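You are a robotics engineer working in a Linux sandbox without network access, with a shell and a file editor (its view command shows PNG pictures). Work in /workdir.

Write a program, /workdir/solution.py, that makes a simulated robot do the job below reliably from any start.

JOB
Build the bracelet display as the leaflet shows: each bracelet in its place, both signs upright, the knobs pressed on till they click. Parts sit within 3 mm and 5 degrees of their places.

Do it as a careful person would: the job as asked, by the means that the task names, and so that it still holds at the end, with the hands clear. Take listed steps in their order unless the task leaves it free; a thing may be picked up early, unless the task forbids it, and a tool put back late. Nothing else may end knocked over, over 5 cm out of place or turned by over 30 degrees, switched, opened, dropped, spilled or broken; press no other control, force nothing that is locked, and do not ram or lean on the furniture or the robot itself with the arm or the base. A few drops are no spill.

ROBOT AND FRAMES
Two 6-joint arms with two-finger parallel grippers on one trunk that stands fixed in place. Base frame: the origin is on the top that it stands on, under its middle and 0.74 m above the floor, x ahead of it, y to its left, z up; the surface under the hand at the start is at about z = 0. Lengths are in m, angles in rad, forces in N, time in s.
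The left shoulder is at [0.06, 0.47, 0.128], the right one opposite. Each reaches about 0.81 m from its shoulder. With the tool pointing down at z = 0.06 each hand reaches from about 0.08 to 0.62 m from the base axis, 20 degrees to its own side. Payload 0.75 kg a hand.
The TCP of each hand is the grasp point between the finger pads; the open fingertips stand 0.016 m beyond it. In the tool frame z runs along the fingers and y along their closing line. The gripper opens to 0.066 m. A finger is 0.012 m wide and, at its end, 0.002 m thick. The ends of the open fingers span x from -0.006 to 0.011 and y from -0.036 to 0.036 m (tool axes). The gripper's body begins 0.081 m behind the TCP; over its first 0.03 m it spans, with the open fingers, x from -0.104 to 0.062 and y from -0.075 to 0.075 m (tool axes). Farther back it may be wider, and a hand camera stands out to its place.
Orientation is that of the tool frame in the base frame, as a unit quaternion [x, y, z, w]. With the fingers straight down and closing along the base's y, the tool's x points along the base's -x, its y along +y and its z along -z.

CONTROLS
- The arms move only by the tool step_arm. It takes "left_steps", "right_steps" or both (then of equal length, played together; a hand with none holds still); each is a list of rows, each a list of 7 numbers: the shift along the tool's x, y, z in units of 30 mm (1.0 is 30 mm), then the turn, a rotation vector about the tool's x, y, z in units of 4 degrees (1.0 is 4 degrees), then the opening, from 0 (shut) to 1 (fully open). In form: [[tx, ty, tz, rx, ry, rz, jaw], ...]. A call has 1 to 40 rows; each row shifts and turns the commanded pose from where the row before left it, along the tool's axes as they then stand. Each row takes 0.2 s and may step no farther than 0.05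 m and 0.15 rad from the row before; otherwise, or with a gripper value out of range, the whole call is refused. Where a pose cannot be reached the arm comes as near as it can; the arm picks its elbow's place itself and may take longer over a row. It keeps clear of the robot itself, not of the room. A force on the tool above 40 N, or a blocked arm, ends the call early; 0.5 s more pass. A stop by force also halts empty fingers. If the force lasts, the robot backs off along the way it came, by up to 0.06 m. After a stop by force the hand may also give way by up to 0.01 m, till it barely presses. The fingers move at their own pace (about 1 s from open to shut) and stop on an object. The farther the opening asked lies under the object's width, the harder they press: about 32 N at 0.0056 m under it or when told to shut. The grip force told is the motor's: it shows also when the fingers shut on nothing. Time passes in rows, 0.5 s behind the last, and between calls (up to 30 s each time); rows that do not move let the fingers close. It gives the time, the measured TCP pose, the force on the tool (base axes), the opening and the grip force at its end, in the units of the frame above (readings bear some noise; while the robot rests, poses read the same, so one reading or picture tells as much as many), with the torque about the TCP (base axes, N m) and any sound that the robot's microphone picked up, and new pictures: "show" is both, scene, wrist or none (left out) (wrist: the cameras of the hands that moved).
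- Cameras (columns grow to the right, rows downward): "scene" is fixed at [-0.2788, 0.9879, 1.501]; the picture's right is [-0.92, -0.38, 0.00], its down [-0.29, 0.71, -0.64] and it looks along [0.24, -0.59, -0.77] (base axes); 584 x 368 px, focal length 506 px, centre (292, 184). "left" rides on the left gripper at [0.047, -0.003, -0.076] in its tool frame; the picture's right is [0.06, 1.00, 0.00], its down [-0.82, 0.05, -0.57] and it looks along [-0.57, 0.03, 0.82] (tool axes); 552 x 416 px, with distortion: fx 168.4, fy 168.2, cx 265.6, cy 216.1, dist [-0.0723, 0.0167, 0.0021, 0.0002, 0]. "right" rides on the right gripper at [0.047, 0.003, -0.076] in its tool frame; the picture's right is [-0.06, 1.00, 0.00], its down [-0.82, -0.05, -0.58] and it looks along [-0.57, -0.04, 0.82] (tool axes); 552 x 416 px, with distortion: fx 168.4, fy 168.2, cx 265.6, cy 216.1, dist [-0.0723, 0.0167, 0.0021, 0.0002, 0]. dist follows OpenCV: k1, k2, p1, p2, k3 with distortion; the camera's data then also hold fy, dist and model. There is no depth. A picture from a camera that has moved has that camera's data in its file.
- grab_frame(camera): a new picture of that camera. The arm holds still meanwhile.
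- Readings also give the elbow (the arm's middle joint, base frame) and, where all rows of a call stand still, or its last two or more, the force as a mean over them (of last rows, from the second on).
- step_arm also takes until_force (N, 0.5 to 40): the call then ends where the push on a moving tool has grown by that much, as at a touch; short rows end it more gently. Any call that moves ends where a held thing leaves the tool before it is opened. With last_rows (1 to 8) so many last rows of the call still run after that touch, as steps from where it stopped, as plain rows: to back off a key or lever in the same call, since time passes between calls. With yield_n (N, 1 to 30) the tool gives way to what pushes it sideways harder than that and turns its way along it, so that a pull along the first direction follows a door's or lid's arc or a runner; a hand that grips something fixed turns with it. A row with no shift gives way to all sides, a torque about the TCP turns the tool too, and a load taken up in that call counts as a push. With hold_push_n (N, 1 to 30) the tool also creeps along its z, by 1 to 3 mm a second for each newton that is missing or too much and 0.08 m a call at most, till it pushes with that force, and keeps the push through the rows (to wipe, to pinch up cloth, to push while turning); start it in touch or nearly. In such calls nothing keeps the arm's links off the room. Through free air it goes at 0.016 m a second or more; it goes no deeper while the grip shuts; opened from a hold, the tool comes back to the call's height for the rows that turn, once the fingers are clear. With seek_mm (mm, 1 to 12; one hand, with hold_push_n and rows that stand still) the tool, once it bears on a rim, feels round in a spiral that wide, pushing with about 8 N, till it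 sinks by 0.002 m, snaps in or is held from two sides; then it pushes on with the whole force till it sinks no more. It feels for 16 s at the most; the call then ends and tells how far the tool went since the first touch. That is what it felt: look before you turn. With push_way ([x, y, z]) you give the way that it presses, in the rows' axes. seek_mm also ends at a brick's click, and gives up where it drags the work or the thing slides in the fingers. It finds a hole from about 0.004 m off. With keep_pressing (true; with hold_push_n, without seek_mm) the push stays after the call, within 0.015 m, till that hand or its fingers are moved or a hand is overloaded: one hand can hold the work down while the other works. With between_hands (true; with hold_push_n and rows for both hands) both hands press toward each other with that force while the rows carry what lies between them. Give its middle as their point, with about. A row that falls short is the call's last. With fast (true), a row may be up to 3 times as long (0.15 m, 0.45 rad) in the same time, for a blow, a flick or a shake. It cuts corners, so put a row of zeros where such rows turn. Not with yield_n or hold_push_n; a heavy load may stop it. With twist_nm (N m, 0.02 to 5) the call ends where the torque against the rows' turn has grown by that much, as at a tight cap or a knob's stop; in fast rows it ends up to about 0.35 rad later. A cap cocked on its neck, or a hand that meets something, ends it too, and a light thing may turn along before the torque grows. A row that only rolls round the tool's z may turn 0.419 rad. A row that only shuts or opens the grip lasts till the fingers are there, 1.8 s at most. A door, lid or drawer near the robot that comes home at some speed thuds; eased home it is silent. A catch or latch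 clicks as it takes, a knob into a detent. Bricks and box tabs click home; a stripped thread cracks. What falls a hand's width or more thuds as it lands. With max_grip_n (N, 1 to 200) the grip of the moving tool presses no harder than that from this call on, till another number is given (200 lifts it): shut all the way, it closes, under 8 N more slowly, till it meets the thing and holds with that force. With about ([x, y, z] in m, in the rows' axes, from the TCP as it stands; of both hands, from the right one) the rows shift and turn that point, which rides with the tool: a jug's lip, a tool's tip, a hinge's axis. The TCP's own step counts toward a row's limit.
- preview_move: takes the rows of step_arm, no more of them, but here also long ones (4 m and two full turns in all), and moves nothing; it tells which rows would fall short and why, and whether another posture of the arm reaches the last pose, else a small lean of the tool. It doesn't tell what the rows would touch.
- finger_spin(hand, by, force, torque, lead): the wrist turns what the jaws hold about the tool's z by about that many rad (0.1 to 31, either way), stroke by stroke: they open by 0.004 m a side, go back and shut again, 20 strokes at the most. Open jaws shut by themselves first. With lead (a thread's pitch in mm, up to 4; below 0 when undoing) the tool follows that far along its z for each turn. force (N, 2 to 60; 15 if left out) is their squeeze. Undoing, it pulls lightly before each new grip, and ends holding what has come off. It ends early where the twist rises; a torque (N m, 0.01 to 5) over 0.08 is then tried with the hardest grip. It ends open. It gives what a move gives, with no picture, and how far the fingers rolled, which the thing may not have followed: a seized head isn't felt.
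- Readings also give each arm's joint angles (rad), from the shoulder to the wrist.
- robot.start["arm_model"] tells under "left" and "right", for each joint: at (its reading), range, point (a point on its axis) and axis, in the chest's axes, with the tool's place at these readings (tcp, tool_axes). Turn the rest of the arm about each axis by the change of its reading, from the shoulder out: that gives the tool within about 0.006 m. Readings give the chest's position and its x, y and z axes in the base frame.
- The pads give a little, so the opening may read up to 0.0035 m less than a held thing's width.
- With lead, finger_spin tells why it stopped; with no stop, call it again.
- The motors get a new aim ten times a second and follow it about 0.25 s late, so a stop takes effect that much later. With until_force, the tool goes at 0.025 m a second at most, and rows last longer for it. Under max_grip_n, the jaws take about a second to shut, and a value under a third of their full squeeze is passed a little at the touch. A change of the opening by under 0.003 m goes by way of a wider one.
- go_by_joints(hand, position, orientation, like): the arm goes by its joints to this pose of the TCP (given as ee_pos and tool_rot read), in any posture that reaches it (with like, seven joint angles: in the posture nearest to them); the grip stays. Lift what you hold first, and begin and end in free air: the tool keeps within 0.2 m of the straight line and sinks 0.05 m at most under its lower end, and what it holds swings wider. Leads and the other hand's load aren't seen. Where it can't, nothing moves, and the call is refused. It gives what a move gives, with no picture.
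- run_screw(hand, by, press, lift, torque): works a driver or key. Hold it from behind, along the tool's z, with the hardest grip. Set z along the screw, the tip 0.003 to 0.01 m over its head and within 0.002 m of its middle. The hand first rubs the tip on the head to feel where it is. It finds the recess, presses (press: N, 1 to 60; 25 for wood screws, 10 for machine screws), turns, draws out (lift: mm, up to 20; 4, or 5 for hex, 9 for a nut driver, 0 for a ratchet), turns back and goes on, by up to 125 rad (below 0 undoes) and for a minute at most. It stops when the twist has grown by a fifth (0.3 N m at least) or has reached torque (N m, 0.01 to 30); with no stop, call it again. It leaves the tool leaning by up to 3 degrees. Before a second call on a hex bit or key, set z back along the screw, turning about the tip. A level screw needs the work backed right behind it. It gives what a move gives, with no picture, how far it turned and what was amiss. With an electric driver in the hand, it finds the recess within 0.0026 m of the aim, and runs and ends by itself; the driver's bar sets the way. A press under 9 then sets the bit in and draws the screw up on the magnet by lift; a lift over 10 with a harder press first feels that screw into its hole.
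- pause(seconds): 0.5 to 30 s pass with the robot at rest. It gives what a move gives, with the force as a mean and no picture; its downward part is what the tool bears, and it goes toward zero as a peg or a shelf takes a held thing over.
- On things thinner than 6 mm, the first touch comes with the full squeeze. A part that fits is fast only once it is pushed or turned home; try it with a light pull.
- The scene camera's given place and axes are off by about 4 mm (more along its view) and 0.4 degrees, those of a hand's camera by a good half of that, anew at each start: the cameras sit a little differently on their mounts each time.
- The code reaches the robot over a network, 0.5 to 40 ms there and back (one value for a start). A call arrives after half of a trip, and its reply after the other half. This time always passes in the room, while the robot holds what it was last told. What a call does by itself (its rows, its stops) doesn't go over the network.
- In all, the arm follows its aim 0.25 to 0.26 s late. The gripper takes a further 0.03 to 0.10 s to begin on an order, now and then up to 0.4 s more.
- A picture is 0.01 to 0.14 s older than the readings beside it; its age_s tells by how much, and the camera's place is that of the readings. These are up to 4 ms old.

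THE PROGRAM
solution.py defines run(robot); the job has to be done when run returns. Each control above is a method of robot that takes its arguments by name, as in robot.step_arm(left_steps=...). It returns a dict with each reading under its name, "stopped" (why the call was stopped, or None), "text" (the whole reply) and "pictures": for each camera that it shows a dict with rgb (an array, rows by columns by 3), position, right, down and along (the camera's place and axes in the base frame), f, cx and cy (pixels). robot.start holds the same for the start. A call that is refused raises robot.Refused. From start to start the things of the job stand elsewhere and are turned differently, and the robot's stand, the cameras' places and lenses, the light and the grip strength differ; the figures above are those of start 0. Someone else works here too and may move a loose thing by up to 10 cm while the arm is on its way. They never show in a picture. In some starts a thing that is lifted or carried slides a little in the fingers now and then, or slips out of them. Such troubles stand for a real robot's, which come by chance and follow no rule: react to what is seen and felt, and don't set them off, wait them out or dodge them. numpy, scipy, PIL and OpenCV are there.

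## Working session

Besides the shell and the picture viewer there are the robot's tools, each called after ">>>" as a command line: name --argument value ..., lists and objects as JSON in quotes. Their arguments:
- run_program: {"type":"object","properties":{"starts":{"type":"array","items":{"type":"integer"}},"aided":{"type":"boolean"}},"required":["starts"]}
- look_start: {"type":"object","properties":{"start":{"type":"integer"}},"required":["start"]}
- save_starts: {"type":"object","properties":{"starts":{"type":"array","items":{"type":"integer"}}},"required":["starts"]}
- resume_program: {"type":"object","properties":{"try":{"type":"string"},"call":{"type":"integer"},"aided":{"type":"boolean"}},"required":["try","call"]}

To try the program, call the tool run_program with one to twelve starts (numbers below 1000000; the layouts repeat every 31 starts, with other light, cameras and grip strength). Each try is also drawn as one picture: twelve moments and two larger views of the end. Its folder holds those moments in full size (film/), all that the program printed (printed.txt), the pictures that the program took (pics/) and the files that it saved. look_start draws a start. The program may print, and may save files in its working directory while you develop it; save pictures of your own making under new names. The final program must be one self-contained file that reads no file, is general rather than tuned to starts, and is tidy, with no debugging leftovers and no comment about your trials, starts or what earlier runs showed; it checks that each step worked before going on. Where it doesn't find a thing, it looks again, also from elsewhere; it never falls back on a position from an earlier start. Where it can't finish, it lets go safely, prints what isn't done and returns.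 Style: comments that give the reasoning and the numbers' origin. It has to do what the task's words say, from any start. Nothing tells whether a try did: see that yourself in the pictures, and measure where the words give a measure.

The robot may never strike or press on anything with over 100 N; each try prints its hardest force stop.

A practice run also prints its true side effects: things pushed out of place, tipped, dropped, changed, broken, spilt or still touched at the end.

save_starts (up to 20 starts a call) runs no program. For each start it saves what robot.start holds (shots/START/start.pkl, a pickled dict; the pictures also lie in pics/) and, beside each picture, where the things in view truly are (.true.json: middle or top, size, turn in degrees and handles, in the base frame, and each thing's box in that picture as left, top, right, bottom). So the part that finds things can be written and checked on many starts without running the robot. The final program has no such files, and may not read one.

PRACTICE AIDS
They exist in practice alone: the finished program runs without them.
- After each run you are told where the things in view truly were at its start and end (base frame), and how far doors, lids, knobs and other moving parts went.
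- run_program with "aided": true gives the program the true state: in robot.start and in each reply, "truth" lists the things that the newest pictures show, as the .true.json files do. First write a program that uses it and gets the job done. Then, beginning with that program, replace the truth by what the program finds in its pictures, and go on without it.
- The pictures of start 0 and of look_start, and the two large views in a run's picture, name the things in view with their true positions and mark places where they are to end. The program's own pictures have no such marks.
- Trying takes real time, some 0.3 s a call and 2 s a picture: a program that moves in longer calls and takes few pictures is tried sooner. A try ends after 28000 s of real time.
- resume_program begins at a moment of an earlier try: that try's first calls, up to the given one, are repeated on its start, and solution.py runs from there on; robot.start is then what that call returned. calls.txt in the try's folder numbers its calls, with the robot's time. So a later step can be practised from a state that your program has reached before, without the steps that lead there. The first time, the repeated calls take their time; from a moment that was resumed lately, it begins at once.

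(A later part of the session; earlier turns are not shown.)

```bash
cd /workdir && cat src/70_job.py
```

```text
# ------------------------------------------------------------------ the job

class Job(Eyes):
    """Mounts one part after the other."""

    ATTEMPTS = 9

    def see_base(self, views):
        """Measure the base anew, with the rolls and the bar on it: it may have been shifted, and the calibration is a millimetre or
        two out in some postures. The last picture sets its pose; the cameras of the others are put right by it."""
        others = self.world.known(self.base)
        riders = [part for part in self.parts if part.mounted and isinstance(part, (Roll, Bar))]
        level = flat(*self.base.pose[:2, 3], heading(self.base.pose))
        fits = [(view, Fit(self.base, level, [view], [5 * MM, 5 * MM, 2 * MM, 0.005, 0.005, 0.02], 18, None, others, riders)) for view in views]
        fits = [(view, fit.pose) for view, fit in fits if fit.support > 0.6 and fit.shown > 40]
        if fits:
            self.locate(self.base, fits[-1][1])
        for view, pose in fits:
            view.pose, view.covers = self.base.pose @ inverse(pose) @ view.pose, {}
        return bool(fits)

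    def seated(self, part):
        return np.linalg.norm((self.base.pose @ part.place - part.pose)[:3, 3]) < 15 * MM

    def see_part(self, part, views, reach, spreads, enough=0.5):
        """Measure a part that isn't held. Gives the step from where it was thought to be."""
        pose, support = part.measure(views, part.pose, self.world.known(part), reach, spreads)
        if support < 0.9 and isinstance(part, Knob) and not self.seated(part):      # from afar it looks much the same however it lies
            place = flat(*apply(pose, 10 * MM * UP)[:2], 0, 22 * MM * part.on_base())
            pose, support = max((pose, support), part.recognise(views, place, self.world.known(part)), key=lambda fit: fit[1])
        if support < enough:
            part.lose()
            raise Interrupted("it isn't where it was")
        change, part.pose = difference(pose, part.pose), pose
        return change

    def see_held(self, move, lifted=True):
        """Check that the part is still in the fingers, and measure how it sits there."""
        arm, part = move.arm, move.arm.part
        if not self.holds(move):
            raise Interrupted("it isn't in the fingers")
        view = arm.look()
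        arm.held = part.measure_held(view, arm.held, self.world.known(part), lifted)
        part.pose = view.tool @ arm.held
        return view

    @staticmethod
    def holds(move):
        """The pads give by up to 3.5 mm; shut on nothing, the opening reads under 0.5 mm."""
        return move.arm.part is not None and abs(move.arm.opening - move.grip.width) < 5 * MM and move.arm.opening > 0.7 * MM

    def examine(self, part, move):
        """Measure the part from two sides. False if it lies otherwise than the move was planned for."""
        arm, grip, point, seated = move.arm, move.grip, part.pose[:3, 3], self.seated(part)
        hover = shift(z=part.rise(grip)) @ part.pose @ move.approach
        if isinstance(part, Sign):      # its height and tilt show only in its face
            facing = wrap(heading(part.pose) - self.bearing(arm, point) + np.array([0.5, -0.5]) * np.pi) / DEG
            poses = [self.vantage(arm, point + 0.02 * UP, sorted(facing, key=abs), 40, [0, 45, -45, 90, -90]), hover]
        elif not isinstance(part, Bracelet):
            sides = hover @ shift(0, np.array([-60, 60, -35, 35]) * MM, -30 * MM)
            costs = self.world.cost(arm, sides, grip.opening) + [0, 0, 1, 1]
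            poses = [sides[costs.argmin()] if costs.min() < np.inf else None, hover]
        elif seated:      # the roll hides its far half
            poses = [self.vantage(arm, point, side * np.array([70, 45, 20]), 20, side * np.array([70, 115, 25]), 0.14) for side in (1, -1)]
        else:             # straight from above its knot shows best, and an error in the camera's height does no harm
            poses = [self.vantage(arm, point, 0, 0, [0, 45, -45, 90, -90])]
        views = [view for pose in poses for view in self.look_from(arm, pose)] or self.look_from(arm, hover)
        if not views:
            raise Interrupted("no clear view of it")
        if seated:
            self.see_base(views)
        change = self.see_part(part, views, 6 * MM if seated else 12 * MM, [SNUG, LOOSE] if seated else part.spreads)
        part.mounted = seated and part.in_place(self.base.pose)
        return np.linalg.norm(change[:3]) < 15 * MM and np.linalg.norm(change[3:]) < 12 * DEG

    def take(self, part, move):
        """Go down round the part, and shut the fingers on it."""
        arm, grip, pose = move.arm, move.grip, part.pose
        rise = part.rise(grip)
        self.travel(arm, shift(z=rise) @ pose @ move.approach)
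        arm.settle(shift(z=rise - 18 * MM) @ pose @ move.approach)
        # A last look tells whether things have stayed put; the grasp goes by the better measure from before.
        view = arm.look()
        if part.on_base():
            pose = inverse(self.base.pose) @ pose
            self.see_base([view])
            pose = self.base.pose @ pose
        else:      # across the view, postures differ by up to 4.5 mm in where they show a thing
            change = self.see_part(part, [view], 10 * MM, [SNUG], 0.3)
            if np.linalg.norm(np.cross(change[:3], unit(pose[:3, 3] - view.pose[:3, 3]))) > 5.5 * MM:
                raise Interrupted("it has been moved")
        part.pose = part.taken_from = pose
        for stop in (move.approach, move.grasp) if grip.back else (move.grasp,):
            arm.follow(arm.line(pose @ stop, 6 * MM))
            if (arm.tool() - pose @ stop)[2, 3] > 5 * MM or np.linalg.norm(arm.settle(pose @ stop)) > 5 * MM:
                raise Interrupted("the fingers are held up")
        held = inverse(arm.tool()) @ pose
        held[1, 3] -= apply(held @ move.grasp, TIP)[1]      # the fingers centre it
        arm.grip(0)
        arm.part, arm.held = part, held
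        self.see_held(move, lifted=False)

    def lower(self, arm, goal, height, step=5 * MM):
        """Take the held part to this height over the goal."""
        arm.follow(arm.line(shift(z=height) @ goal @ inverse(arm.held), step))

    def steady(self, arm, goal, height):
        arm.settle(shift(z=height) @ goal @ inverse(arm.held), arm.held[:3, 3])

    @staticmethod
    def height(arm, goal):
        return (arm.tool() @ arm.held - goal)[2, 3]

    def feel_down(self, arm, goal):
        """Lower the part 5 mm at a time, so that it never presses hard, however it has slid in the fingers.
        Where it stays behind, feel for the way in, in widening circles."""
        while (height := self.height(arm, goal)) > arm.part.home:
            for radius in np.array([0, 1.2, 2, 3, 4]) * MM:
                angles = np.arange(1, 11 if radius else 2) * np.pi / 5
                circle = goal @ shift(radius * np.cos(angles), radius * np.sin(angles) * (height > arm.part.rails), height - 5 * MM)
                arm.follow(arm.solve(circle @ inverse(arm.held))[0])
                if self.height(arm, goal) < max(height - 2 * MM, arm.part.home):
                    break
            else:
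                return False
        return True

    def insert(self, move):
        """Lower the held part into its place; False if it doesn't go home."""
        arm, part, goal = move.arm, move.arm.part, self.base.pose @ move.goal
        self.steady(arm, goal, part.depth + 4 * MM)
        if isinstance(part, Bracelet):
            self.lower(arm, goal, 12 * MM, 6 * MM)
            return self.height(arm, goal) < 20 * MM and self.centre(move)
        if isinstance(part, Knob):
            self.feel_down(arm, goal)
            return self.click(arm, goal)
        if not self.feel_down(arm, goal):
            return False
        if isinstance(part, Sign):      # it swivels between the pads, so one corner may still be on a stop
            wiggle = goal @ shift(np.array([0, 1.5, 3, 1.5, 0, -1.5, -3, -1.5]) * MM, 0, -1.5 * MM)
            arm.follow(arm.solve(wiggle @ inverse(arm.held))[0])
        self.lower(arm, goal, 0)
        return True

    def centre(self, move):
        """Bring a bracelet round its roll to just over its place; if it touched, it would drag the one below along."""
        self.see_held(move)
        self.steady(move.arm, self.base.pose @ move.goal, 4 * MM)
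        return True

    @staticmethod
    def click(arm, goal):
        """Press the knob harder and harder until it is heard to snap on; that takes about 10 N."""
        for force in (0, 4, 8, 12, 16, 20):
            arm.press(goal @ inverse(arm.held), force)
            if any("snap" in sound or "click" in sound for sound in arm.heard):
                arm.part.mounted = True
                arm.press(arm.tool(), 0)
                return True
        return False

    def release(self, move, goal):
        """Let go of the part, which is now at the goal, and rise clear of it."""
        arm, part = move.arm, move.arm.part
        tool = arm.tool()
        arm.part, part.pose = None, goal
        arm.grip(move.grip.opening)
        back = tool @ inverse(move.grasp) @ move.approach
        if move.grip.back:
            arm.follow(arm.line(shift(z=5 * MM) @ back, 6 * MM))
        arm.follow(arm.line(shift(z=part.rise(move.grip)) @ back, 10 * MM))

    def set_down(self, move, goal):
        """Put the held part down on the table, or back where it was."""
        arm = move.arm
        clear = 20 * MM + (goal[2, 3] > 5 * MM) * arm.part.depth
        self.travel(arm, shift(z=clear) @ goal @ inverse(arm.held))
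        self.see_held(move)
        self.steady(arm, goal, clear - 10 * MM)
        self.lower(arm, goal, 0)
        self.release(move, goal)

    def deliver(self, move):
        """Carry the held part to its place and fit it, with the base and the part in one picture."""
        arm, part = move.arm, move.arm.part
        searched = False
        for _ in range(4):
            self.travel(arm, shift(z=part.depth + 20 * MM) @ self.base.pose @ move.goal @ inverse(arm.held))
            if self.see_base([self.see_held(move)]) or searched:
                arm.heard.clear()
                if self.insert(move):
                    return self.release(move, self.base.pose @ move.goal)
                self.lower(arm, self.base.pose @ move.goal, part.depth + 20 * MM)
                if isinstance(part, Knob):      # it may have tilted in the fingers, which its round outline wouldn't show
                    break
            else:
                self.base.last_seen = self.base.pose[:3, 3]
                searched = self.look_around(self.base, arm, 0.22)
        raise Interrupted("it doesn't go into its place")

    def carry(self, part, move):
        arm = move.arm
        off = difference(part.pose, self.base.pose @ part.place)
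        if move.final and isinstance(part, Bracelet) and self.seated(part) and np.linalg.norm(off[3:]) < 20 * DEG:      # only to be set right
            self.lower(arm, part.pose, 8 * MM)
            self.centre(move)
            return self.release(move, self.base.pose @ move.goal)
        self.lower(arm, part.pose, part.rise(move.grip), 8 * MM)
        self.see_held(move)
        if move.fitted:
            self.deliver(move)
        else:
            self.set_down(move, move.goal)

    def recover(self, move):
        """After trouble: put back what is still held, and get the hand clear."""
        arm, part = move.arm, move.arm.part
        for _ in range(3):
            try:
                if self.holds(move):
                    arm.rise(30 * MM)
                    self.set_down(move, part.taken_from)
                elif arm.part is not None:
                    arm.part, part.pose = None, arm.tool() @ arm.held
                    place = self.base.pose @ part.place
                    if np.linalg.norm((part.pose - place)[:2, 3]) < 15 * MM:      # it may have dropped into its place
                        part.pose = place
                    else:
                        part.lose()
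                arm.grip(max(move.grip.opening, arm.opening))
                return arm.rise(max(0.14 - apply(arm.tool(), TIP)[2], 30 * MM))
            except Interrupted as trouble:
                print(f"  and then: {trouble}")

    def mount(self, part):
        """Go on until the part is seen in its place; after any trouble, begin again from how things lie then."""
        for _ in range(self.ATTEMPTS):
            if part.pose is None and not self.look_for(self.holder if isinstance(part, Sign) else part):
                if part.taken_from is None:
                    raise Interrupted(f"the {part.name} is not to be found")
                part.pose = self.base.pose @ part.place      # it isn't on the table, so it may have dropped into its place
            if part.fallen() and part.lying is None:
                raise Interrupted(f"the {part.name} has fallen over")
            move = plan(self.world, part, self.base.pose)
            if move.cost == np.inf:
                print(f"{part.name}: no grasp is in reach and clear")
                part.lose()
                continue
            try:
                self.clear_way(move.arm)
                move.arm.grip(move.grip.opening)
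                if self.examine(part, move) and not part.mounted:
                    self.take(part, move)
                    self.carry(part, move)
                    if move.final and not part.mounted:
                        part.times_fitted += 1
                        self.examine(part, move)
            except Interrupted as trouble:
                print(f"{part.name}: {trouble}")
                if part.pose is not None:
                    part.failed.append(((move.arm, move.grip), move.index))
                self.recover(move)
            if part.mounted:
                return
        raise Interrupted(f"the {part.name} won't go into its place")

    def share_out(self):
        """Of two parts that are alike, the one farther left goes to the place farther left."""
        for a, b in itertools.combinations(self.parts, 2):
            if a.name == b.name and a.pose is not None and b.pose is not None:
                if (a.pose[1, 3] > b.pose[1, 3]) != ((self.base.pose @ a.place)[1, 3] > (self.base.pose @ b.place)[1, 3]):
                    a.pose, b.pose = b.pose, a.pose


def run(robot):
    job = Job(robot)
    try:
        job.begin()
        job.share_out()
        for part in job.parts:
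            job.mount(part)
    except Interrupted as trouble:
        print(f"Giving up: {trouble}.")
    try:
        job.clear_way()
    except Interrupted as trouble:
        print(f"The hands could not be parked: {trouble}.")
    missing = [part.name for part in job.parts if not part.mounted]
    print("Not done: " + ", ".join(missing) if missing else "The display is built.")
```

```bash
cd /workdir && cat src/50_world.py src/60_eyes.py
```

```text
# ------------------------------------------------------------------ keeping clear

class World:
    """The things that have been found, the clutter that is left over, and ways for the arms between them."""

    MARGIN = 25 * MM      # a hand under way strays from its path by up to half of this
    TRUNK = [Solid(0, 50, radius=55), Solid(0, 100, radius=35), Solid(0, 900, radius=25, x=-5)]
    FOOT = [Solid(0, 30, radius=105), Solid(0, 160, radius=50)]      # of an arm

    def __init__(self, arms):
        self.arms, self.things, self.clutter = arms, [], None

    def known(self, *but):
        return [thing for thing in self.things if thing.pose is not None and thing not in but]

    def carve(self, views):
        """Clutter is the space up to 6 cm high which no picture shows to be bare table or a known thing."""
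        table = grid(*WORK_AREA, 0.01).reshape(-1, 3)
        points = np.vstack([table + z * UP for z in np.arange(0.005, 0.06, 0.01)])
        free, seen = np.zeros((2, len(points)), bool)
        for view in views:
            pixels = view.project(points)
            shown = view.shows(pixels)
            strange = cv2.erode(np.uint8(TABLE.map(view) < 0.3) & (view.covered(self.known()) == 0), np.ones((3, 3), np.uint8))
            free |= shown & (view.read(strange, pixels) == 0)
            seen |= shown
        standing = np.logical_and.accumulate((seen & ~free).reshape(-1, len(table))).ravel()
        self.clutter = cKDTree(np.vstack([points[standing], [0, 0, -1]]))

    def gaps(self, arm, joints, opening, load=None, but=(), at_work=False):
        """For each posture, the distance that the arm keeps from each obstacle; the last is the table.

        At work the fingers move slowly and are meant to come close, so their distances count up to fourfold.
        """
        hand, forearm, upper = arm.balls(joints, opening, load)
        both = np.concatenate([hand, forearm], -2)
        low, high = both[..., :2].reshape(-1, 2).min(0), both[..., :2].reshape(-1, 2).max(0)

        weights = np.ones(both.shape[-2])
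        if at_work:
            weights[:2 * len(FINGER_BALLS)] = np.tile(np.interp(FINGER_BALLS[:, 2] / MM, [-60, -20, 12], [1.5, 2, 4]), 2)

        def to_solids(solids, pose, balls=both):
            return np.min([((solid.distance(pose, balls[..., :3]) - balls[..., 3]) * weights[:balls.shape[-2]]).min(-1) for solid in solids], 0)

        def to_balls(others, balls):
            return (np.linalg.norm(balls[..., None, :3] - others[..., None, :, :3], axis=-1) - balls[..., None, 3] - others[..., None, :, 3]).min((-1, -2))

        def doubtful(gap):
            """What is only surmised is avoided, but bars the way only from 4 cm deep on."""
            return 5 * MM + np.where(gap > 0, gap, gap / 8)

        # The robot keeps these balls off a point of the arm's foot: there preview_move begins to refuse.
        guard = moved(arm.tool(joints), np.array([(0, side * (opening / MM / 2 + 4), -38, 151) for side in (-1, 1)] + [(-11, 0, -108, 182)]) * MM)
        gaps = [to_solids(self.TRUNK, np.eye(4)), to_solids(self.FOOT, shift(*arm.shoulder[:2]), hand), to_balls(upper[..., 1:, :], hand),
                to_balls(np.array([[*arm.shoulder[:2], 35 * MM, 0]]), guard)]
        if not at_work:      # before an arm sets to work, the other one makes way
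            other, = (a for a in self.arms if a is not arm)
            gaps.append(to_balls(np.vstack(other.balls(other.joints, other.opening))[::3], both[..., ::2, :]) - 0.04)
        for thing in self.known(*but):
            if isinstance(thing, Leaflet):      # other cards may stand in a row with it
                wall = -apply(inverse(thing.pose @ turn(1, Leaflet.LEAN)), both[..., :3])[..., 0] - both[..., 3]
                wall = np.maximum(wall.clip(-0.01 if at_work else 3 * MM), both[..., 2] - 0.3)      # it never bars the way
                gaps += [to_solids(thing.solids, thing.pose), doubtful(wall.min(-1))]
            elif np.linalg.norm(thing.pose[:2, 3] - thing.pose[:2, 3].clip(low, high)) < 0.2:
                gaps.append(to_solids(thing.solids, thing.pose))
        if self.clutter is not None:
            distances = self.clutter.query(hand[..., :3], distance_upper_bound=0.08)[0].clip(0, 1) - hand[..., 3] - 5 * MM
            gaps.append(doubtful(np.maximum(distances, distances * weights[:hand.shape[-2]]).min(-1)))
        return np.stack(gaps + [(hand[..., 2] - hand[..., 3]).min(-1)], -1)

    def cost(self, arm, poses, opening, but=()):
        """How ill each tool pose suits the arm: 0 with room all round, infinite out of reach or in a collision."""
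        joints, room = arm.solve(poses)
        room, cost = np.where(poses[..., 2, 2] < 0, room, -1), np.full(room.shape, np.inf)      # the fingers never point up
        if (room > 0).any():
            gaps = self.gaps(arm, joints[room > 0], opening, None, but, True)
            crowding = sum(weight * (np.maximum(1 - gaps[:, :-1] / near, 0) ** 2).sum(-1) for weight, near in ((4, self.MARGIN), (10, 8 * MM)))
            cost[room > 0] = np.where(gaps.min(-1) > 0, crowding + np.maximum(1 - room[room > 0] / 0.3, 0) ** 2, np.inf)
        return cost

    def route(self, arm, goal):
        """Joint angles to pass through: straight if that is clear, else with both ends raised, and drawn in if need be."""
        load = None if arm.part is None else moved(arm.held, np.vstack([solid.balls() for solid in arm.part.solids]))
        best, best_lack = None, np.inf
        ways = [(0, 0)] + [(height, inwards) for inwards in (0, 0.06, 0.12) for height in (0.04, 0.08, 0.13, 0.19)]
        for height, inwards in ways:
            corners = [arm.joints] + [arm.raised(end, height, inwards) for end in (arm.joints, goal) if height] + [goal]
            path = np.vstack([np.linspace(a, b, int(np.abs(b - a) @ [25, 25, 20, 10, 10, 6]) + 2) for a, b in zip(corners, corners[1:])])
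            gaps = self.gaps(arm, path, arm.opening, load, [arm.part])
            # Near its ends the way may be as narrow as they are.
            tips = arm.tool(path)[:, :3, 3]
            wanted = np.minimum(*(gaps[end] + 0.3 * np.linalg.norm(tips - tips[end], axis=1)[:, None] for end in (0, -1)))
            lacks = (np.minimum(wanted, self.MARGIN) - gaps).max(0).clip(0)
            lack = np.linalg.norm(lacks)
            if lack < best_lack - 1 * MM and lacks.max() < 18 * MM:
                best, best_lack = corners[1:], lack
            if lack < 3 * MM:
                break
        if best is None:
            raise Interrupted("no clear way")
        return best

    def free_spots(self, thing, pose=np.eye(4), count=10):
        """Places on the table with room for the thing in this pose, above all those between the arms."""
        spots = grid((0.1, -0.36), (0.5, 0.22), 0.02).reshape(-1, 3) + 8 * MM * UP
        fixed = [(solid, shift(*arm.shoulder[:2])) for arm in self.arms for solid in self.FOOT] + [(self.TRUNK[0], np.eye(4))]
        solids = fixed + [(solid, other.pose) for other in self.known(thing) for solid in other.solids]
        room = np.min([solid.distance(pose, spots) for solid, pose in solids] + [self.clutter.query(spots)[0]], 0)
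        room -= np.linalg.norm(apply(pose, np.vstack(thing.hull()))[:, :2], axis=1).max()
        merit = np.where(room > 10 * MM, np.minimum(room, 0.05) - 0.15 * np.abs(spots[:, 1]), -np.inf)
        for _ in range(count):
            if merit.max() > -np.inf:
                spot = spots[merit.argmax()]
                merit[np.linalg.norm(spots - spot, axis=1) < 0.07] = -np.inf
                yield spot[:2]


# ------------------------------------------------------------------ choosing arm and grasp

class Move:
    """One carry: the arm takes the part with this grip, at this yaw and lean, to the goal. That is a pose on the table or,
    if the part is to be fitted into something, one in the base's axes."""

    def __init__(self, cost, hand, index, goal, fitted, final):
        self.cost, (self.arm, self.grip), self.index, self.goal, self.fitted, self.final = cost, hand, index, goal, fitted, final
        self.grasp, self.approach = self.grip.grasps[index], self.grip.approaches[index]


def plan(world, part, base):
    """The next move towards the part's place. Its first grip is the best; the others are for awkward cases."""
    if part.fallen():
        return tipping_move(world, part)
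    move = cheapest_move(world, part, base, part.grips[:1])
    if move.cost > 6 and len(part.grips) > 1:
        move = cheapest_move(world, part, base, part.grips)
    return move


def grasp_costs(world, part, hand, pose, rise=None, among=...):
    """For each of the grip's grasps, or those among them, how ill it suits the arm with the part at this pose, and above that."""
    (arm, grip), up = hand, rise or part.rise(hand[1])
    stops = [(1, 0, grip.grasps), (0.3, up / 2, grip.approaches), (0.15, up, grip.approaches), (0.15, up, grip.grasps)]
    return sum(weight * world.cost(arm, shift(z=z) @ pose @ poses[among], grip.opening, [part]) for weight, z, poses in stops)


def taking_costs(world, part, hand):
    costs = grasp_costs(world, part, hand, part.pose)
    for tried, index in part.failed:
        costs[index] += 1.5 * (tried == hand)
    return costs


def tipping_move(world, part):
    """A part that has fallen over is stood up on the table. If no hand can come at it low enough, it is first laid where one can."""
    hands = [(arm, part.tipping) for arm in world.arms]
    standing = np.array([flat(*spot, yaw) for spot in world.free_spots(part, part.lying, 6) for yaw in YAWS[::2]])[:, None]
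    lying = standing @ part.lying
    rest = np.min([grasp_costs(world, part, hand, lying, among=([12, 0], [0, 1])).min(1) for hand in hands], 0) + 3
    goals, moves = np.vstack([standing, lying]), []
    for hand in hands:
        takes = taking_costs(world, part, hand) + part.tipping.dislike
        among = takes.argmin(0), np.arange(len(TIPPING))      # the best yaw for each lean
        total = takes[among] + grasp_costs(world, part, hand, goals, among=among) + np.r_[np.zeros(len(rest)), rest][:, None]
        goal, lean = np.unravel_index(total.argmin(), total.shape)
        moves.append(Move(total.min(), hand, (among[0][lean], lean), goals[goal, 0], False, False))
    return min(moves, key=lambda move: move.cost)


def cheapest_move(world, part, base, grips):
    """If no arm can well take the part to its place in one carry, it is first set down where the rest is easy."""
    hands = list(itertools.product(world.arms, grips))

    def costs(pose, rise=None):
        return {hand: grasp_costs(world, part, hand, pose, rise) for hand in hands}

    def carry(hand, take, put, turn_steps):
        """The cheapest grasp where the part is turned by so many steps of YAWS: its cost and its index."""
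        total = take + np.roll(put, -turn_steps, 0) + hand[1].dislike
        return total.min(), np.unravel_index(total.argmin(), total.shape)

    takes, puts = {hand: taking_costs(world, part, hand) for hand in hands}, costs(base @ part.place, part.depth + 20 * MM)
    moves = [Move(cost, hand, index, part.place @ turn(2, YAWS[k]), True, True)
             for hand in hands for k in part.turns for cost, index in [carry(hand, takes[hand], puts[hand], k)]]
    if min(move.cost for move in moves) > min(map(np.min, takes.values())) + min(map(np.min, puts.values())) + 3:
        fitted = part.slots is not None
        for stop in part.slots if fitted else [flat(*spot) for spot in world.free_spots(part)]:
            there = costs(base @ stop if fitted else stop)
            for k in part.turns if fitted else range(len(YAWS)):
                rest = min(carry(hand, np.roll(there[hand], -k, 0), puts[hand], j)[0] for hand in hands for j in part.turns)
                moves += [Move(cost + rest + 2.5, hand, index, stop @ turn(2, YAWS[k]), fitted, False)
                          for hand in hands for cost, index in [carry(hand, takes[hand], there[hand], k)]]
    return min(moves, key=lambda move: move.cost)


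# ------------------------------------------------------------------ finding the things

class Eyes:
    """Looks with the hand cameras, and keeps the world up to date."""

    SURVEY = [(0.34, 0), (0.16, -12), (0.47, 12)]    # x and lean of the hand: together they show the arm's half of the table
    ASIDE = [0, 0.07, -0.07]                         # each further survey is made from elsewhere

    def __init__(self, robot):
        self.robot = robot
        self.arms = [Arm(robot, "right"), Arm(robot, "left")]
        self.world, self.calibration = World(self.arms), Calibration(self.arms)
        self.base, self.leaflet, self.holder, self.parts = Base("base"), Leaflet("leaflet"), Holder("sign holder"), parts_in_order()
        self.world.things = [self.base, self.leaflet, self.holder] + self.parts

    def travel(self, arm, pose):
        """Through free air to the pose."""
        joints, room = arm.solve(pose)
        if room < -0.05:
            raise Interrupted("a pose is out of reach")
        arm.parked = False
        arm.anchor()
        arm.follow(self.world.route(arm, joints), still=1)

    def clear_way(self, arm=None):
        """Every other arm goes aside, and is high enough there to be clear of all that stands on the table."""
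        for other in self.arms:
            if other is not arm and not other.parked:
                self.travel(other, hand_pose([0.26, 0.45 * np.sign(other.shoulder[1]), 0.26]))
                other.parked = True

    def look_from(self, arm, pose):
        """A list with the picture from this pose; an empty one if the arm can't get there."""
        if pose is None:
            return []
        try:
            self.clear_way(arm)
            self.travel(arm, pose)
        except Interrupted:
            return []
        return [arm.look()]

    @staticmethod
    def bearing(arm, point):
        return np.arctan2(*(point - arm.shoulder)[1::-1])

    def vantage(self, arm, point, bearings, lean, spins, lowest=0.115):
        """The best pose near this one from which the camera looks at the point; angles in degrees, and the bearing counts from
        the shoulder's. The fingertips stay above the lowest height: that of the tallest loose part, wherever that may be."""
        off, bearing, spin, farther = (a.ravel() for a in np.meshgrid([0, 10, -10, 20, -20], bearings, spins, np.arange(0, 0.1, 0.03)))
        distance = 0.1 + farther + max(lowest - point[2], 0.04)
        poses = (flat(*point[:2], bearing * DEG + self.bearing(arm, point), point[2]) @ turn(1, np.pi - (lean + off) * DEG)
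                 @ turn(2, spin * DEG) @ shift(-40 * MM, 0, 76 * MM - distance))      # the camera sits 76 mm behind the TCP, and 47 mm aside
        costs = (self.world.cost(arm, poses, arm.opening, [arm.part])
                 + np.abs(off) / 20 + np.abs(bearing - bearing[0]) / 100 + np.abs(spin - spin[0]) / 200 + 10 * farther)
        costs[apply(poses, TIP)[:, 2] < lowest] = np.inf
        return poses[costs.argmin()] if costs.min() < 4 else None

    def survey(self, arm, aside):
        """Pictures of the arm's half of the table, from 0.24 m up."""
        y = (-0.29 if arm.side == "right" else 0.16) + aside
        for x, lean in self.SURVEY:
            yield from self.look_from(arm, hand_pose([x, y, 0.24], 0, lean * DEG))

    def find(self, thing, views, low=WORK_AREA[0], high=WORK_AREA[1]):
        """Search the pictures for a thing on the table."""
        others = [other for other in self.world.known(thing) if not (thing is self.base and other.mounted or
                                                                     thing is self.holder and isinstance(other, Sign))]
        levels = [0] + [22 * MM] * (isinstance(thing, Part) and thing.taken_from is not None)      # it may have fallen on the base
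        places = [place for level in levels if views for stencils, yaws in thing.patterns()
                  for place in search(views, thing.paint, stencils, yaws, low, high, others, level=level)
                  if not level or self.base.solids[0].distance(self.base.pose, place[1][:3, 3] - 10 * MM * UP) < 0]
        found = []
        for score, place in places:
            near = [view for view in views if view.shows(view.project(apply(place, lathe([(15, 10)], 6)))).any()]
            near = sorted(near, key=lambda view: np.linalg.norm(view.pose[:3, 3] - place[:3, 3]))[:3]
            taken = any(solid.distance(other.pose, place[:3, 3] + 5 * MM * UP) < 0 for other in others for solid in other.solids)
            if near and not taken and score > max(0.3, 0.7 * max(score for score, _ in places)):
                pose, support = thing.recognise(near, place, others)
                found += [(support + 0.3 * score, pose)] * int(support > thing.enough)
        if found:
            self.locate(thing, max(found, key=lambda item: item[0])[1])
        return bool(found)

    def locate(self, thing, pose):
        """Note the thing's pose, and that of the parts which stand on it."""
        thing.pose = pose
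        for part in self.parts:
            if thing is self.base and part.mounted:
                part.pose = pose @ part.place
            elif thing is self.holder and isinstance(part, Sign) and not part.mounted:
                part.pose = pose @ Holder.SLOTS[part.name]

    def look_around(self, thing, arm, lowest=0.115):
        """Look for the thing round the spot where it was last seen; it is moved by 10 cm at most, or has fallen there."""
        spot, views = thing.last_seen, []
        for bearing, lean in ((0, 10), (60, 25), (-60, 25)):
            new = self.look_from(arm, self.vantage(arm, spot, bearing, lean, [0, 45, -45], lowest))
            views += new
            if new and len(views) > 1 and self.find(thing, views, spot[:2] - 0.15, spot[:2] + 0.15):
                return True
        return False

    def look_for(self, thing):
        """Look for a thing that isn't where it was: round that spot with either arm, then all over the table."""
        if thing.last_seen is not None:
            for arm in sorted(self.arms, key=lambda arm: np.linalg.norm(arm.shoulder - thing.last_seen)):
                if self.look_around(thing, arm):
                    return True
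        return any(self.find(thing, [view for arm in self.arms for view in self.survey(arm, aside)]) for aside in self.ASIDE[::-1])

    def calibrate(self, arm, view):
        """Use this picture of the base to calibrate the arm."""
        def best(guesses):
            return max((Fit(self.base, guess, [view], [0.03] * 3 + [0.1] * 3, 16) for guess in guesses), key=lambda fit: fit.support)

        fit = None if self.base.pose is None else best([self.base.pose])
        if fit is None or fit.support < 0.7:
            fit = best([guess for _, place in search([view], WALNUT, Base.stencils, Base.yaws, *WORK_AREA, count=2)
                        for guess in self.base.guesses(place)])
        if fit.support < 0.7 or fit.shown < 80:
            return False
        # An arm that isn't calibrated yet sees the base up to 4 cm off; beyond that it has been moved.
        if self.base.pose is None or np.linalg.norm((fit.pose - self.base.pose)[:2, 3]) > (0.02 if self.calibration.pictures(arm) else 0.045):
            self.calibration.places.append(np.r_[fit.pose[:2, 3], heading(fit.pose)])
        self.calibration.see_base(view, fit)
        self.base.pose = self.calibration.base()
        return True

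    def begin(self):
        """Calibrate both arms, and find the things."""
        views = []
        for arm in self.arms:
            self.calibration.see_fingers(View(self.robot.start["pictures"][arm.side], arm))
        for arm in self.arms:
            for aside in self.ASIDE:
                for view in self.survey(arm, aside):
                    views.append(view)
                    if not self.calibration.pictures(arm):
                        self.calibrate(arm, view)
                if self.base.pose is not None:
                    break
            else:
                raise Interrupted("the base is not to be found")
            if self.leaflet.pose is None:
                self.find(self.leaflet, [view.update() for view in views])
            # Postures that differ in every joint, mirrored for the left arm; the last four are spares.
            for bearing, lean, spin in ((0, 10, 70), (-30, 45, -140), (30, 45, -70), (70, 45, -70), (0, -10, 0), (30, 45, 140), (-70, 45, 70),
                                        (-30, 25, 0), (0, 45, 0), (45, 20, 0), (0, 25, -70)):
                if self.calibration.pictures(arm) < 8:
                    pose = self.vantage(arm, self.base.pose[:3, 3] + 0.02 * UP, arm.sign[0] * bearing, lean, [arm.sign[0] * spin], 0.14)
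                    for view in self.look_from(arm, pose):
                        self.calibrate(arm, view)
            if self.calibration.pictures(arm) < 3:
                raise Interrupted(f"the {arm.side} hand's camera doesn't get to see the base")
        views = [view.update() for view in views]
        for thing in sorted(self.world.things[1:], key=lambda thing: isinstance(thing, (Bracelet, Knob))):      # the large ones first
            if not isinstance(thing, Sign):
                self.find(thing, views)
        self.world.carve(views)
```

```bash
cd /workdir && cat src/25_parts.py
```

```text
# ------------------------------------------------------------------ the parts (mm; measured in pictures)

WALNUT = Paint([(-1.7, -0.55), (0.07, 0.45), (-0.08, 0.4)])
BEECH = Paint([(-0.9, -0.1), (0.12, 0.35), (0.25, 0.6)])
BRASS = Paint([(-1.3, -0.2), (0.12, 0.3), (0.65, 1.5)], fringe=1.0)      # at its rim it mirrors what is behind it
BLACK = Paint([(-3, -1.0), (-0.15, 0.1), (-0.3, 0.1)])
CREAM = Paint([(-0.8, 0.4), (0.0, 0.15), (0.02, 0.25)])
TABLE = Paint([(-0.5, 0.5), (-0.06, 0.06), (-0.12, 0.1)])
CORDS = {"purple": Paint([(-1.8, -0.5), (0.12, 0.4), (-0.8, -0.33)]), "teal": Paint([(-1.8, -0.6), (-1.1, -0.35), (-0.7, -0.2)]),
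         "pink": Paint([(-1.3, -0.2), (0.45, 0.9), (-0.12, 0.06)]), "yellow": Paint([(-1.5, -0.4), (0.05, 0.2), (0.6, 1.5)]),
         "grey": Paint([(-1.2, -0.6), (-0.09, 0), (-0.2, -0.03)], rough=True),
         "white": Paint([(-0.4, 0.1), (-0.06, 0.02), (-0.1, 0.02)], rough=True)}


def rectangle(length, width, band=0, middle=0):
    """A stencil's area: a rectangle, or a band round it."""
    def area(x, y):
        beyond = np.maximum(np.abs(x - middle) - length / 2, np.abs(y) - width / 2)
        return (beyond > 0) & (beyond < band) if band else beyond < 0
    return area


def annuli(*bounds):
    return lambda x, y: np.any([(np.hypot(x, y) >= inner) & (np.hypot(x, y) < outer) for inner, outer in bounds], axis=0)


class Solid:
    """A block or a round post to keep clear of, as it stands in its thing's axes."""

    def __init__(self, low, high, length=0, width=0, radius=0, x=0, y=0, lean=0):
        self.pose = turn(1, lean) @ shift(x * MM, y * MM, (low + high) / 2 * MM)
        self.half, self.radius = np.array([length, width, high - low]) / 2 * MM, radius * MM
        ends = (low - high) / 2, (high - low) / 2
        self.hull = apply(self.pose, lathe([(radius, z) for z in ends], 12) if radius else
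                          box((-length / 2, length / 2), (-width / 2, width / 2), ends))

    def distance(self, pose, points):
        beyond = np.abs(apply(inverse(pose @ self.pose), points)) - self.half
        x, y, z = beyond[..., 0], beyond[..., 1], beyond[..., 2]
        side = np.hypot(np.maximum(x, 0), np.maximum(y, 0)) + np.minimum(np.maximum(x, y), 0) - self.radius
        return np.hypot(np.maximum(side, 0), np.maximum(z, 0)) + np.minimum(np.maximum(side, z), 0)

    def balls(self):
        """Balls (x, y, z, radius) that fill it, well enough."""
        half = self.half + [self.radius, self.radius, 0]
        radius = max(half.min(), 6 * MM)
        axes = [np.linspace(-reach, reach, int(np.ceil(1.3 * reach / radius)) + 1) for reach in np.maximum(half - radius, 0)]
        centres = apply(self.pose, np.array(list(itertools.product(*axes))))
        return np.c_[centres, np.full(len(centres), radius)]


# Spreads for Fit: a thing that is where it should be; one that lies flat somewhere near; one that may lie anyhow.
SNUG = [1.5 * MM, 1.5 * MM, 0.5 * MM, 0.003, 0.003, 0.02]
LEVEL = [10 * MM, 10 * MM, 0.7 * MM, 0.004, 0.004, 0.15]
LOOSE = [10 * MM] * 3 + [0.15] * 3


def plainest(fits):
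    """Of fits with more and more freedom, a freer one counts only if it explains clearly more of the outline."""
    for rank, fit in enumerate(fits):
        fit.support -= 0.07 * rank
    return max(fits, key=lambda fit: fit.support)


class Thing:
    """Something on the table. Its origin is the middle of its underside; its pose is None while it is not known."""

    yaws = [0.0]
    spreads = [LEVEL]
    enough = 0.5       # the least support with which it counts as seen

    def __init__(self, name):
        self.name, self.pose, self.mounted = name, None, False
        self.last_seen = None      # where to begin looking for it

    def hull(self):
        return [solid.hull for solid in self.solids]

    def patterns(self):
        """What to search for: stencils, and the yaws at which they are tried."""
        return [(self.stencils, self.yaws)]

    def guesses(self, pose):
        """The ways it may lie where the stencils have found it."""
        return [pose]

    def measure(self, views, pose, others, reach, spreads=None):
        """The pose within the reach (m) that fits the pictures best, and its support."""
        distance = min(np.linalg.norm(view.pose[:3, 3] - pose[:3, 3]) for view in views)
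        reach = min(16, reach * views[0].focal[0] / distance)
        fit = plainest([Fit(self, pose, views, spread, reach, others=others) for spread in spreads or self.spreads])
        return fit.pose, fit.support * min(1, fit.shown / 15)

    def recognise(self, views, place, others):
        """Of the ways in which it may lie at this place, the one that fits the pictures best: its pose and support."""
        return max((self.measure(views, guess, others, 12 * MM) for guess in self.guesses(place)), key=lambda fit: fit[1])

    def lose(self):
        if self.pose is not None:
            self.pose, self.last_seen = None, self.pose[:3, 3] * [1, 1, 0]


class Base(Thing):
    """x points to its back; the price slot is at its front."""

    PEGS = [shift(14 * MM, side * 62 * MM, 22 * MM) for side in (1, -1)]      # left and right, as seen from the front
    paint = WALNUT
    faces = [([rounded_box((-60, 60), (-115, 115), (1, 21.2), 3.2)], WALNUT)] + [
        ([apply(peg, lathe([(6, -1), (6, 20), (3.9, 22)], 16))], BEECH) for peg in PEGS]
    stencils, yaws = [(15, rectangle(112, 222), rectangle(130, 240, 20))], np.arange(0, 180, 6) * DEG
    solids = [Solid(0, 22, 120, 230), Solid(0, 31, 14, 59, x=-44.5)] + [Solid(0, 44, radius=6, x=14, y=y) for y in (62, -62)]

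    def guesses(self, pose):
        return [pose, pose @ turn(2, np.pi)]


class Leaflet(Thing):
    """The tent card, which leans back. Its origin lies under its dark print of the display from above."""

    LEAN = 26 * DEG
    paint = WALNUT
    faces = [([apply(turn(1, LEAN), box((0, 0.1), (-65.5, 65.5), (13, 81)))], WALNUT)]
    stencils = [(z, rectangle(6, 125, middle=0.49 * z), lambda x, y, z=z: (np.abs(x - 0.49 * z) < 4) & (np.abs(np.abs(y) - 80) < 10))
                for z in (18, 30, 67)] + [(z, lambda x, y: x > np.inf, rectangle(6, 125, middle=0.49 * z)) for z in (3, 82)]
    yaws = np.arange(-30, 31, 6) * DEG
    solids = [Solid(0, 297, 60, 420, x=30, y=103, lean=LEAN), Solid(0, 150, 100, 420, x=143, y=103)]


class Holder(Thing):
    """The stand in which the two signs come, 30 mm to either side of its middle."""

    SLOTS = {"header sign": shift(0, 30 * MM, 10 * MM), "price sign": shift(0, -30 * MM, 10 * MM)}
    paint = Paint([(-1.3, -0.4), (0.08, 0.3), (0.05, 0.4)])
    faces = [([box((-42, 42), (-45, 45), (0, 7))], paint), ([box((-35, 35), (28.5, 31.5), (10, 60))], BLACK)]
    stencils, yaws = [(7, rectangle(78, 84), rectangle(92, 98, 15))], np.arange(0, 180, 10) * DEG
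    solids = [Solid(0, 19, 84, 90)]

    def guesses(self, pose):
        return [pose @ turn(2, k * np.pi / 2) for k in range(4)]


YAWS = np.arange(24) * 15 * DEG


class Grip:
    """A way to hold a part (mm and degrees), at each of the YAWS and leans: the height of the fingertips, the width between
    them, and how far they open.

    within: how far the hand's yaw may be from the given one, or its opposite. lean: the best, and the scale.
    aside: off the part's middle, along the closing line. beyond: past its middle, the way the fingers point.
    back: the open fingers go down and up this far behind.
    """

    def __init__(self, height, width, opening, yaw=0, within=90, lean=(0, 35), leans=range(-36, 49, 12), aside=0, beyond=0, back=0):
        self.height, self.width, self.opening, self.back = height * MM, width * MM, opening * MM, back * MM
        self.leans = np.array(leans)
        self.grasps, self.approaches = (flat(0, 0, YAWS[:, None], self.height) @ shift(np.sign(leans) * beyond * MM - behind, aside * MM)
                                        @ turn(1, np.pi - self.leans * DEG) @ shift(*-TIP) for behind in (0, self.back))
        askew = np.abs(wrap(2 * (YAWS[:, None] - yaw * DEG))) / 2 / DEG
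        self.dislike = np.where(askew < within + 1, ((self.leans - lean[0]) / lean[1]) ** 2, np.inf)


# On the table the hand can lean from -39 degrees (its housing) to 51 (its camera): just a quarter turn. These are its leans to
# the axis of a part that lies: for standing it up, for carrying it as it is, and for laying it down if it is on its head.
TIPPING = [-39, 51, -65, 65, -90, 90, -135, 135]


class Part(Thing):
    """A thing that is to be mounted. place: its pose in the base's axes. depth: how far it goes down into or over what takes it."""

    turns = range(24)      # by which steps of 15 degrees it may be turned in its place
    share = 0.7            # of the task's allowance, which it may use up at first
    home = 6.5 * MM        # at this height over its seat it is past the last edge at which it may catch
    rails = 0              # under this height over its seat it can only move along its x
    slots = None           # if it can't stand on the table: where on the base it may be set down on its way
    lying = None           # if it can be stood up again: its pose when it lies on its side, over the origin

    def __init__(self, name, place, depth):
        super().__init__(name)
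        self.place, self.depth = place, depth * MM
        self.taken_from, self.times_fitted = None, 0
        self.failed = []      # the grasps with which something went wrong

    def bounds(self):
        points = apply(self.pose, np.vstack(self.hull()))
        return points.min(0), points.max(0)

    def on_base(self):
        return self.bounds()[0][2] > 15 * MM

    def fallen(self):
        return tilt(self.pose) > 60 * DEG

    def rise(self, grip):
        """How far the hand rises from the grasp: till the fingertips are 25 mm over the part, and till it is off its seat."""
        over = self.bounds()[1][2] + 25 * MM - apply(self.pose, grip.height * UP)[2]
        return max(over, self.on_base() * (self.depth + 20 * MM))

    def in_place(self, base):
        """Whether it is within the task's 3 mm and 5 degrees. After its first two fittings, the room that is left for
        the measure's error is given up bit by bit."""
        share = np.interp(self.times_fitted, [2, 5], [self.share, 1])
        off, ways = inverse(base @ self.place) @ self.pose, len(self.turns)
        askew = wrap(heading(off) * ways) / ways if ways < len(YAWS) else 0
        return np.linalg.norm(off[:3, 3]) < share * 3 * MM and np.hypot(tilt(off), askew) < share * 5 * DEG

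    def measure_held(self, view, held, others, lifted):
        """Its pose in the tool's axes. One picture hardly tells its distance; but before it is lifted its height is known, and
        afterwards it can only slide down or up between the pads, and swivel."""
        x, _, z = view.tool[2, :3]
        plumb = view.tool @ shift(*TIP) @ turn(1, np.arctan2(x, z))
        spread = [0.4 * MM, 0.3 * MM, 3 * MM, 0.01, 0.08, 0.01] if lifted else [1.5 * MM, 0.5 * MM, 0.5 * MM, 0.01, 0.02, 0.02]
        fit = Fit(self, view.tool @ held, [view], spread, 14 if lifted else 8, plumb)
        return inverse(view.tool) @ fit.pose if fit.support > 0.4 else held


class Roll(Part):
    grips = [Grip(50, 36, 58, lean=(24, 24))]      # leaning, the camera sees past it to the peg
    paint = BEECH
    faces = [([lathe([(18, 0), (18, 69), (12.3, 76)]), lathe([(4.9, 76), (4.9, 86.3)], 16),
               lathe([(3.4, 86), (3.4, 95), (1.5, 97)], 16)], BEECH)]
    stencils = [(z, annuli((0, 15)), annuli((24, 36))) for z in (10, 35, 60)]
    solids = [Solid(0, 75, radius=18), Solid(0, 97, radius=5)]
    lying, tipping = shift(-38 * MM, 0, 18 * MM) @ turn(1, np.pi / 2), Grip(40, 36, 60, lean=(0, 90), leans=TIPPING, beyond=4)
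    # In slices as high as a bracelet, since only those above a bracelet can hide it.
    HULL = [lathe([(18, z), (18, z + 18)]) for z in (0, 18, 36)] + [lathe([(18, 54), (18, 69), (12.3, 76)])] + faces[0][0][1:]

    def __init__(self, peg):
        super().__init__("display roll", peg, 22)

    def hull(self):
        return self.HULL

    def patterns(self):
        on_side = [(18, rectangle(66, 30), rectangle(115, 50, 12))], YAWS[:12]
        return super().patterns() + [on_side] * (self.taken_from is not None)

    def guesses(self, pose):
        return [pose] + [pose @ turn(2, yaw) @ self.lying for yaw in (0, np.pi) if self.taken_from is not None]


class Bracelet(Part):
    """x points to its knot."""

    # From outside, where the open fingers barely pass, and not on the knot; or, to get it out of a corner, by its cord.
    # There the inner finger's back would come down on the cord if it leant by more than 24 degrees.
    grips = [Grip(4, 62, 66, within=45, back=22)] + [Grip(6, 8, 26, within=60, leans=range(-24, 25, 12), aside=aside) for aside in (27, -27)]
    grips[0].dislike[::2] += 2      # to the pads it has twelve corners, one at the knot; held by two of them it may turn
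    turns = [0]
    stencils = [(9, annuli((24, 30)), annuli((0, 14), (40, 48)))]
    solids = [Solid(0, 18, radius=32), Solid(3, 15, radius=6, x=33)]
    HULL = hoop([(22, 0), (22, 18), (33, 18), (33, 0)], 12) + [solids[1].hull]

    def __init__(self, colour, peg, layer, knot):
        low = 18 * layer
        super().__init__(colour + " bracelet", peg @ flat(0, 0, (180 + knot) * DEG, low * MM), 97 - low)
        self.paint, self.braid = CORDS[colour], None
        self.share = (0.45, 0.55, 0.7)[layer]      # the lower ones may yet be dragged by a millimetre when the next is set right
        self.faces = [(RING, self.paint)]

    def hull(self):
        return self.HULL

    def measure(self, views, pose, others, reach, spreads=None):
        found, clearness = fit_ring(views, pose, self.paint, others, reach)
        # On the display its knot is half hidden among others: a small turn is the measure's error, a large one a mistake.
        if pose[2, 3] > 15 * MM and not 7 * DEG < abs(heading(inverse(pose) @ found)) < 25 * DEG:
            found[:3, :3] = pose[:3, :3]
        circle = apply(found, lathe([(27, 9), (27, 15)], 60))
        shade = 0 if spreads is None else 1      # in a search it has to be told from the others; later the hand's shadow is on it
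        matches = np.concatenate([view.read(self.paint.map(view, shade), pixels[view.shows(pixels, view.covered(others), circle[:, 2])])
                                  for view in views for pixels in [view.project(circle)]] + [[0]])
        # Only its better lit half tells its colour. Shadows on the bare table are up to 0.55 clear, bracelets 0.85 or more.
        return found, np.mean(matches[matches >= np.median(matches)]) * np.clip((clearness - 0.5) / 0.35, 0, 1)

    def measure_held(self, view, held, others, lifted):
        """From so near its outline is too ragged to go by; its pattern tells how it has slid."""
        if lifted:
            slid, likeness = self.braid.follow(view, others)
            held = slid if likeness > 0.4 else held
        self.braid = Braid(view, held, others)
        return held


class Bar(Part):
    """x runs along it. It is held by the rails on its top, so that the fingers stay clear of whatever it lies on."""

    PLACE, SLOT = (flat(14 * MM, 0, np.pi / 2, z * MM) for z in (100, 110))
    grips, turns = [Grip(12, 13, 30, within=0, lean=(0, 17))], [0, 12]
    paint = WALNUT
    faces = [([box((-82.5, 82.5), y, (0, 7.7)) for y in ((-14.1, -6), (6, 14.1))] + [box((-39, 39), (-6.7, 6.7), (7, 18.7))]
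              + [box(x, (-7, 7), (0, 7.7)) for x in ((-82.5, -68), (-56, 56), (68, 82.5))]
              + [piece + [x * MM, 0, 0] for x in (-62, 62) for piece in hoop([(5.5, 0), (5.5, 7.7), (9, 7.7), (9, 0)], 10)], WALNUT)]
    stencils, yaws = [(12, rectangle(156, 22), rectangle(175, 40, 12))], np.arange(0, 180, 4) * DEG
    solids = [Solid(0, 8, 165, 28.4), Solid(0, 19, 78, 13.4)]
    spreads = [LOOSE]

    def __init__(self):
        super().__init__("top bar", self.PLACE, 19)

    def guesses(self, pose):
        """It may lie flat, or lean on its rest along its length or across."""
        return [pose @ shift(z=7 * MM) @ turn(0, roll * DEG) @ turn(1, pitch * DEG)
                for roll, pitch in ((0, 0), (0, 10), (0, -10), (30, 0), (-30, 0))]


class Knob(Part):
    grips = [Grip(4, 22, 40, lean=(-24, 24))]      # at this lean the camera is straight above it
    paint, home = BRASS, 4 * MM
    faces = [([lathe([(11, 0), (11, 14), (9, 18), (6.3, 21)])], BRASS)]
    stencils = [(10, annuli((0, 9)), annuli((17, 26)))]
    solids = [Solid(0, 21, radius=11)]
    lying, tipping = shift(-10 * MM, 0, 11 * MM) @ turn(1, np.pi / 2), Grip(7, 22, 44, lean=(0, 90), leans=TIPPING, beyond=3)

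    def __init__(self, peg):
        super().__init__("brass knob", peg @ shift(z=88 * MM), 9)

    def hull(self):
        return self.faces[0][0]

    def guesses(self, pose):
        fallen = [turn(2, yaw) @ self.lying for yaw in YAWS[::2]] + [shift(z=21 * MM) @ turn(0, np.pi)]
        return [pose] + [pose @ way for way in fallen if self.taken_from is not None]

    def in_place(self, base):
        """Only its click tells that it is on."""
        return self.mounted

    def measure_held(self, view, held, others, lifted):
        """Its rim fades into what is behind it, but the middle of its yellow is sure. A later slide doesn't show from above."""
        around, pose = grid([-16 * MM] * 2, [16.1 * MM] * 2, 0.5 * MM), view.tool @ held
        for _ in range(0 if lifted else 3):
            yellow = view.colour(sample(view.rgb, view.project(apply(pose, 10 * MM * UP) + around)))[..., 2]
            pose = shift(*np.average(around, (0, 1), np.clip(yellow - 0.35, 1e-6, 0.3))) @ pose
        return inverse(view.tool) @ pose


class Sign(Part):
    """It stands upright, with x along its width. Both of its sides are printed. It is held by its edges, if the fingers
    open that far, or by its faces."""

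    turns = [0, 12]
    rails, home = 7.5 * MM, 3.5 * MM      # a slot's rails are 9 mm high, the stops at its ends 6 mm
    spreads = [[3 * MM, 3 * MM, 0.7 * MM, 0.005, 0.005, 0.05], LOOSE]

    def __init__(self, name, place, length, height, paint, slots):
        super().__init__(name, place, 9)
        self.paint, self.slots = paint, slots
        self.grips = [Grip(height - 20, length, length + 12, 90, 0)] * (length < 53) + [Grip(height - 18, 3, 18, within=0)]
        self.grips[0].dislike[:, self.grips[0].leans == -24] += 2      # from straight above a slide wouldn't show
        self.faces = [([box((-length / 2, length / 2), (-1.5, 1.5), (0, height))], paint)]
        self.solids, self.size = [Solid(0, height, length, 3)], np.array([length, height]) * MM

    def slant(self, view, pose):
        """The angle by which its printed lines are turned in its face: along that, light and dark are least mixed."""
        angles = np.arange(-9, 9.1, 0.5) * DEG
        face = grid(7 * MM - self.size / 2, self.size / 2 - 7 * MM, 0.5 * MM)[..., [0, 2, 1]]
        pixels = view.project(np.array([apply(pose @ shift(z=self.size[1] / 2 + 3 * MM) @ turn(1, angle), face) for angle in angles]))
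        if not view.shows(pixels).all() or abs(unit(apply(inverse(pose), view.pose[:3, 3]))[1]) < 0.35:
            return 0.0
        lines = np.array([sample(view.rgb, rows).mean((1, 2)) for rows in pixels])
        return angles[(np.diff(lines) ** 2).sum(1).argmax()]

    def measure(self, views, pose, others, reach, spreads=None):
        """With one corner on a stop of its slot it slants by 5 degrees or more, which its outline may not show against a dark ground."""
        slant = self.slant(views[0], pose)
        if abs(slant) > 2.2 * DEG:
            turned = pose @ turn(1, slant)
            pose = shift(z=(abs(turned[2, 0]) - abs(pose[2, 0])) * self.size[0] / 2) @ turned
        return super().measure(views, pose, others, reach, spreads)


def parts_in_order():
    """The leaflet's steps 2 to 8. Its knots point to the front, turned by so many degrees to the right."""
    left, right = Base.PEGS
    return [Roll(left), Roll(right), Bracelet("purple", left, 0, 25), Bracelet("teal", right, 0, -25), Bracelet("pink", left, 1, 0),
            Bracelet("yellow", right, 1, 0), Bracelet("white", left, 2, -25), Bracelet("grey", right, 2, 25), Bar(), Knob(left), Knob(right),
            Sign("price sign", flat(-44.5 * MM, 0, np.pi / 2, 22 * MM), 50, 40, CREAM, [Bar.SLOT]),
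            Sign("header sign", Bar.SLOT, 70, 50, BLACK, [])]
```

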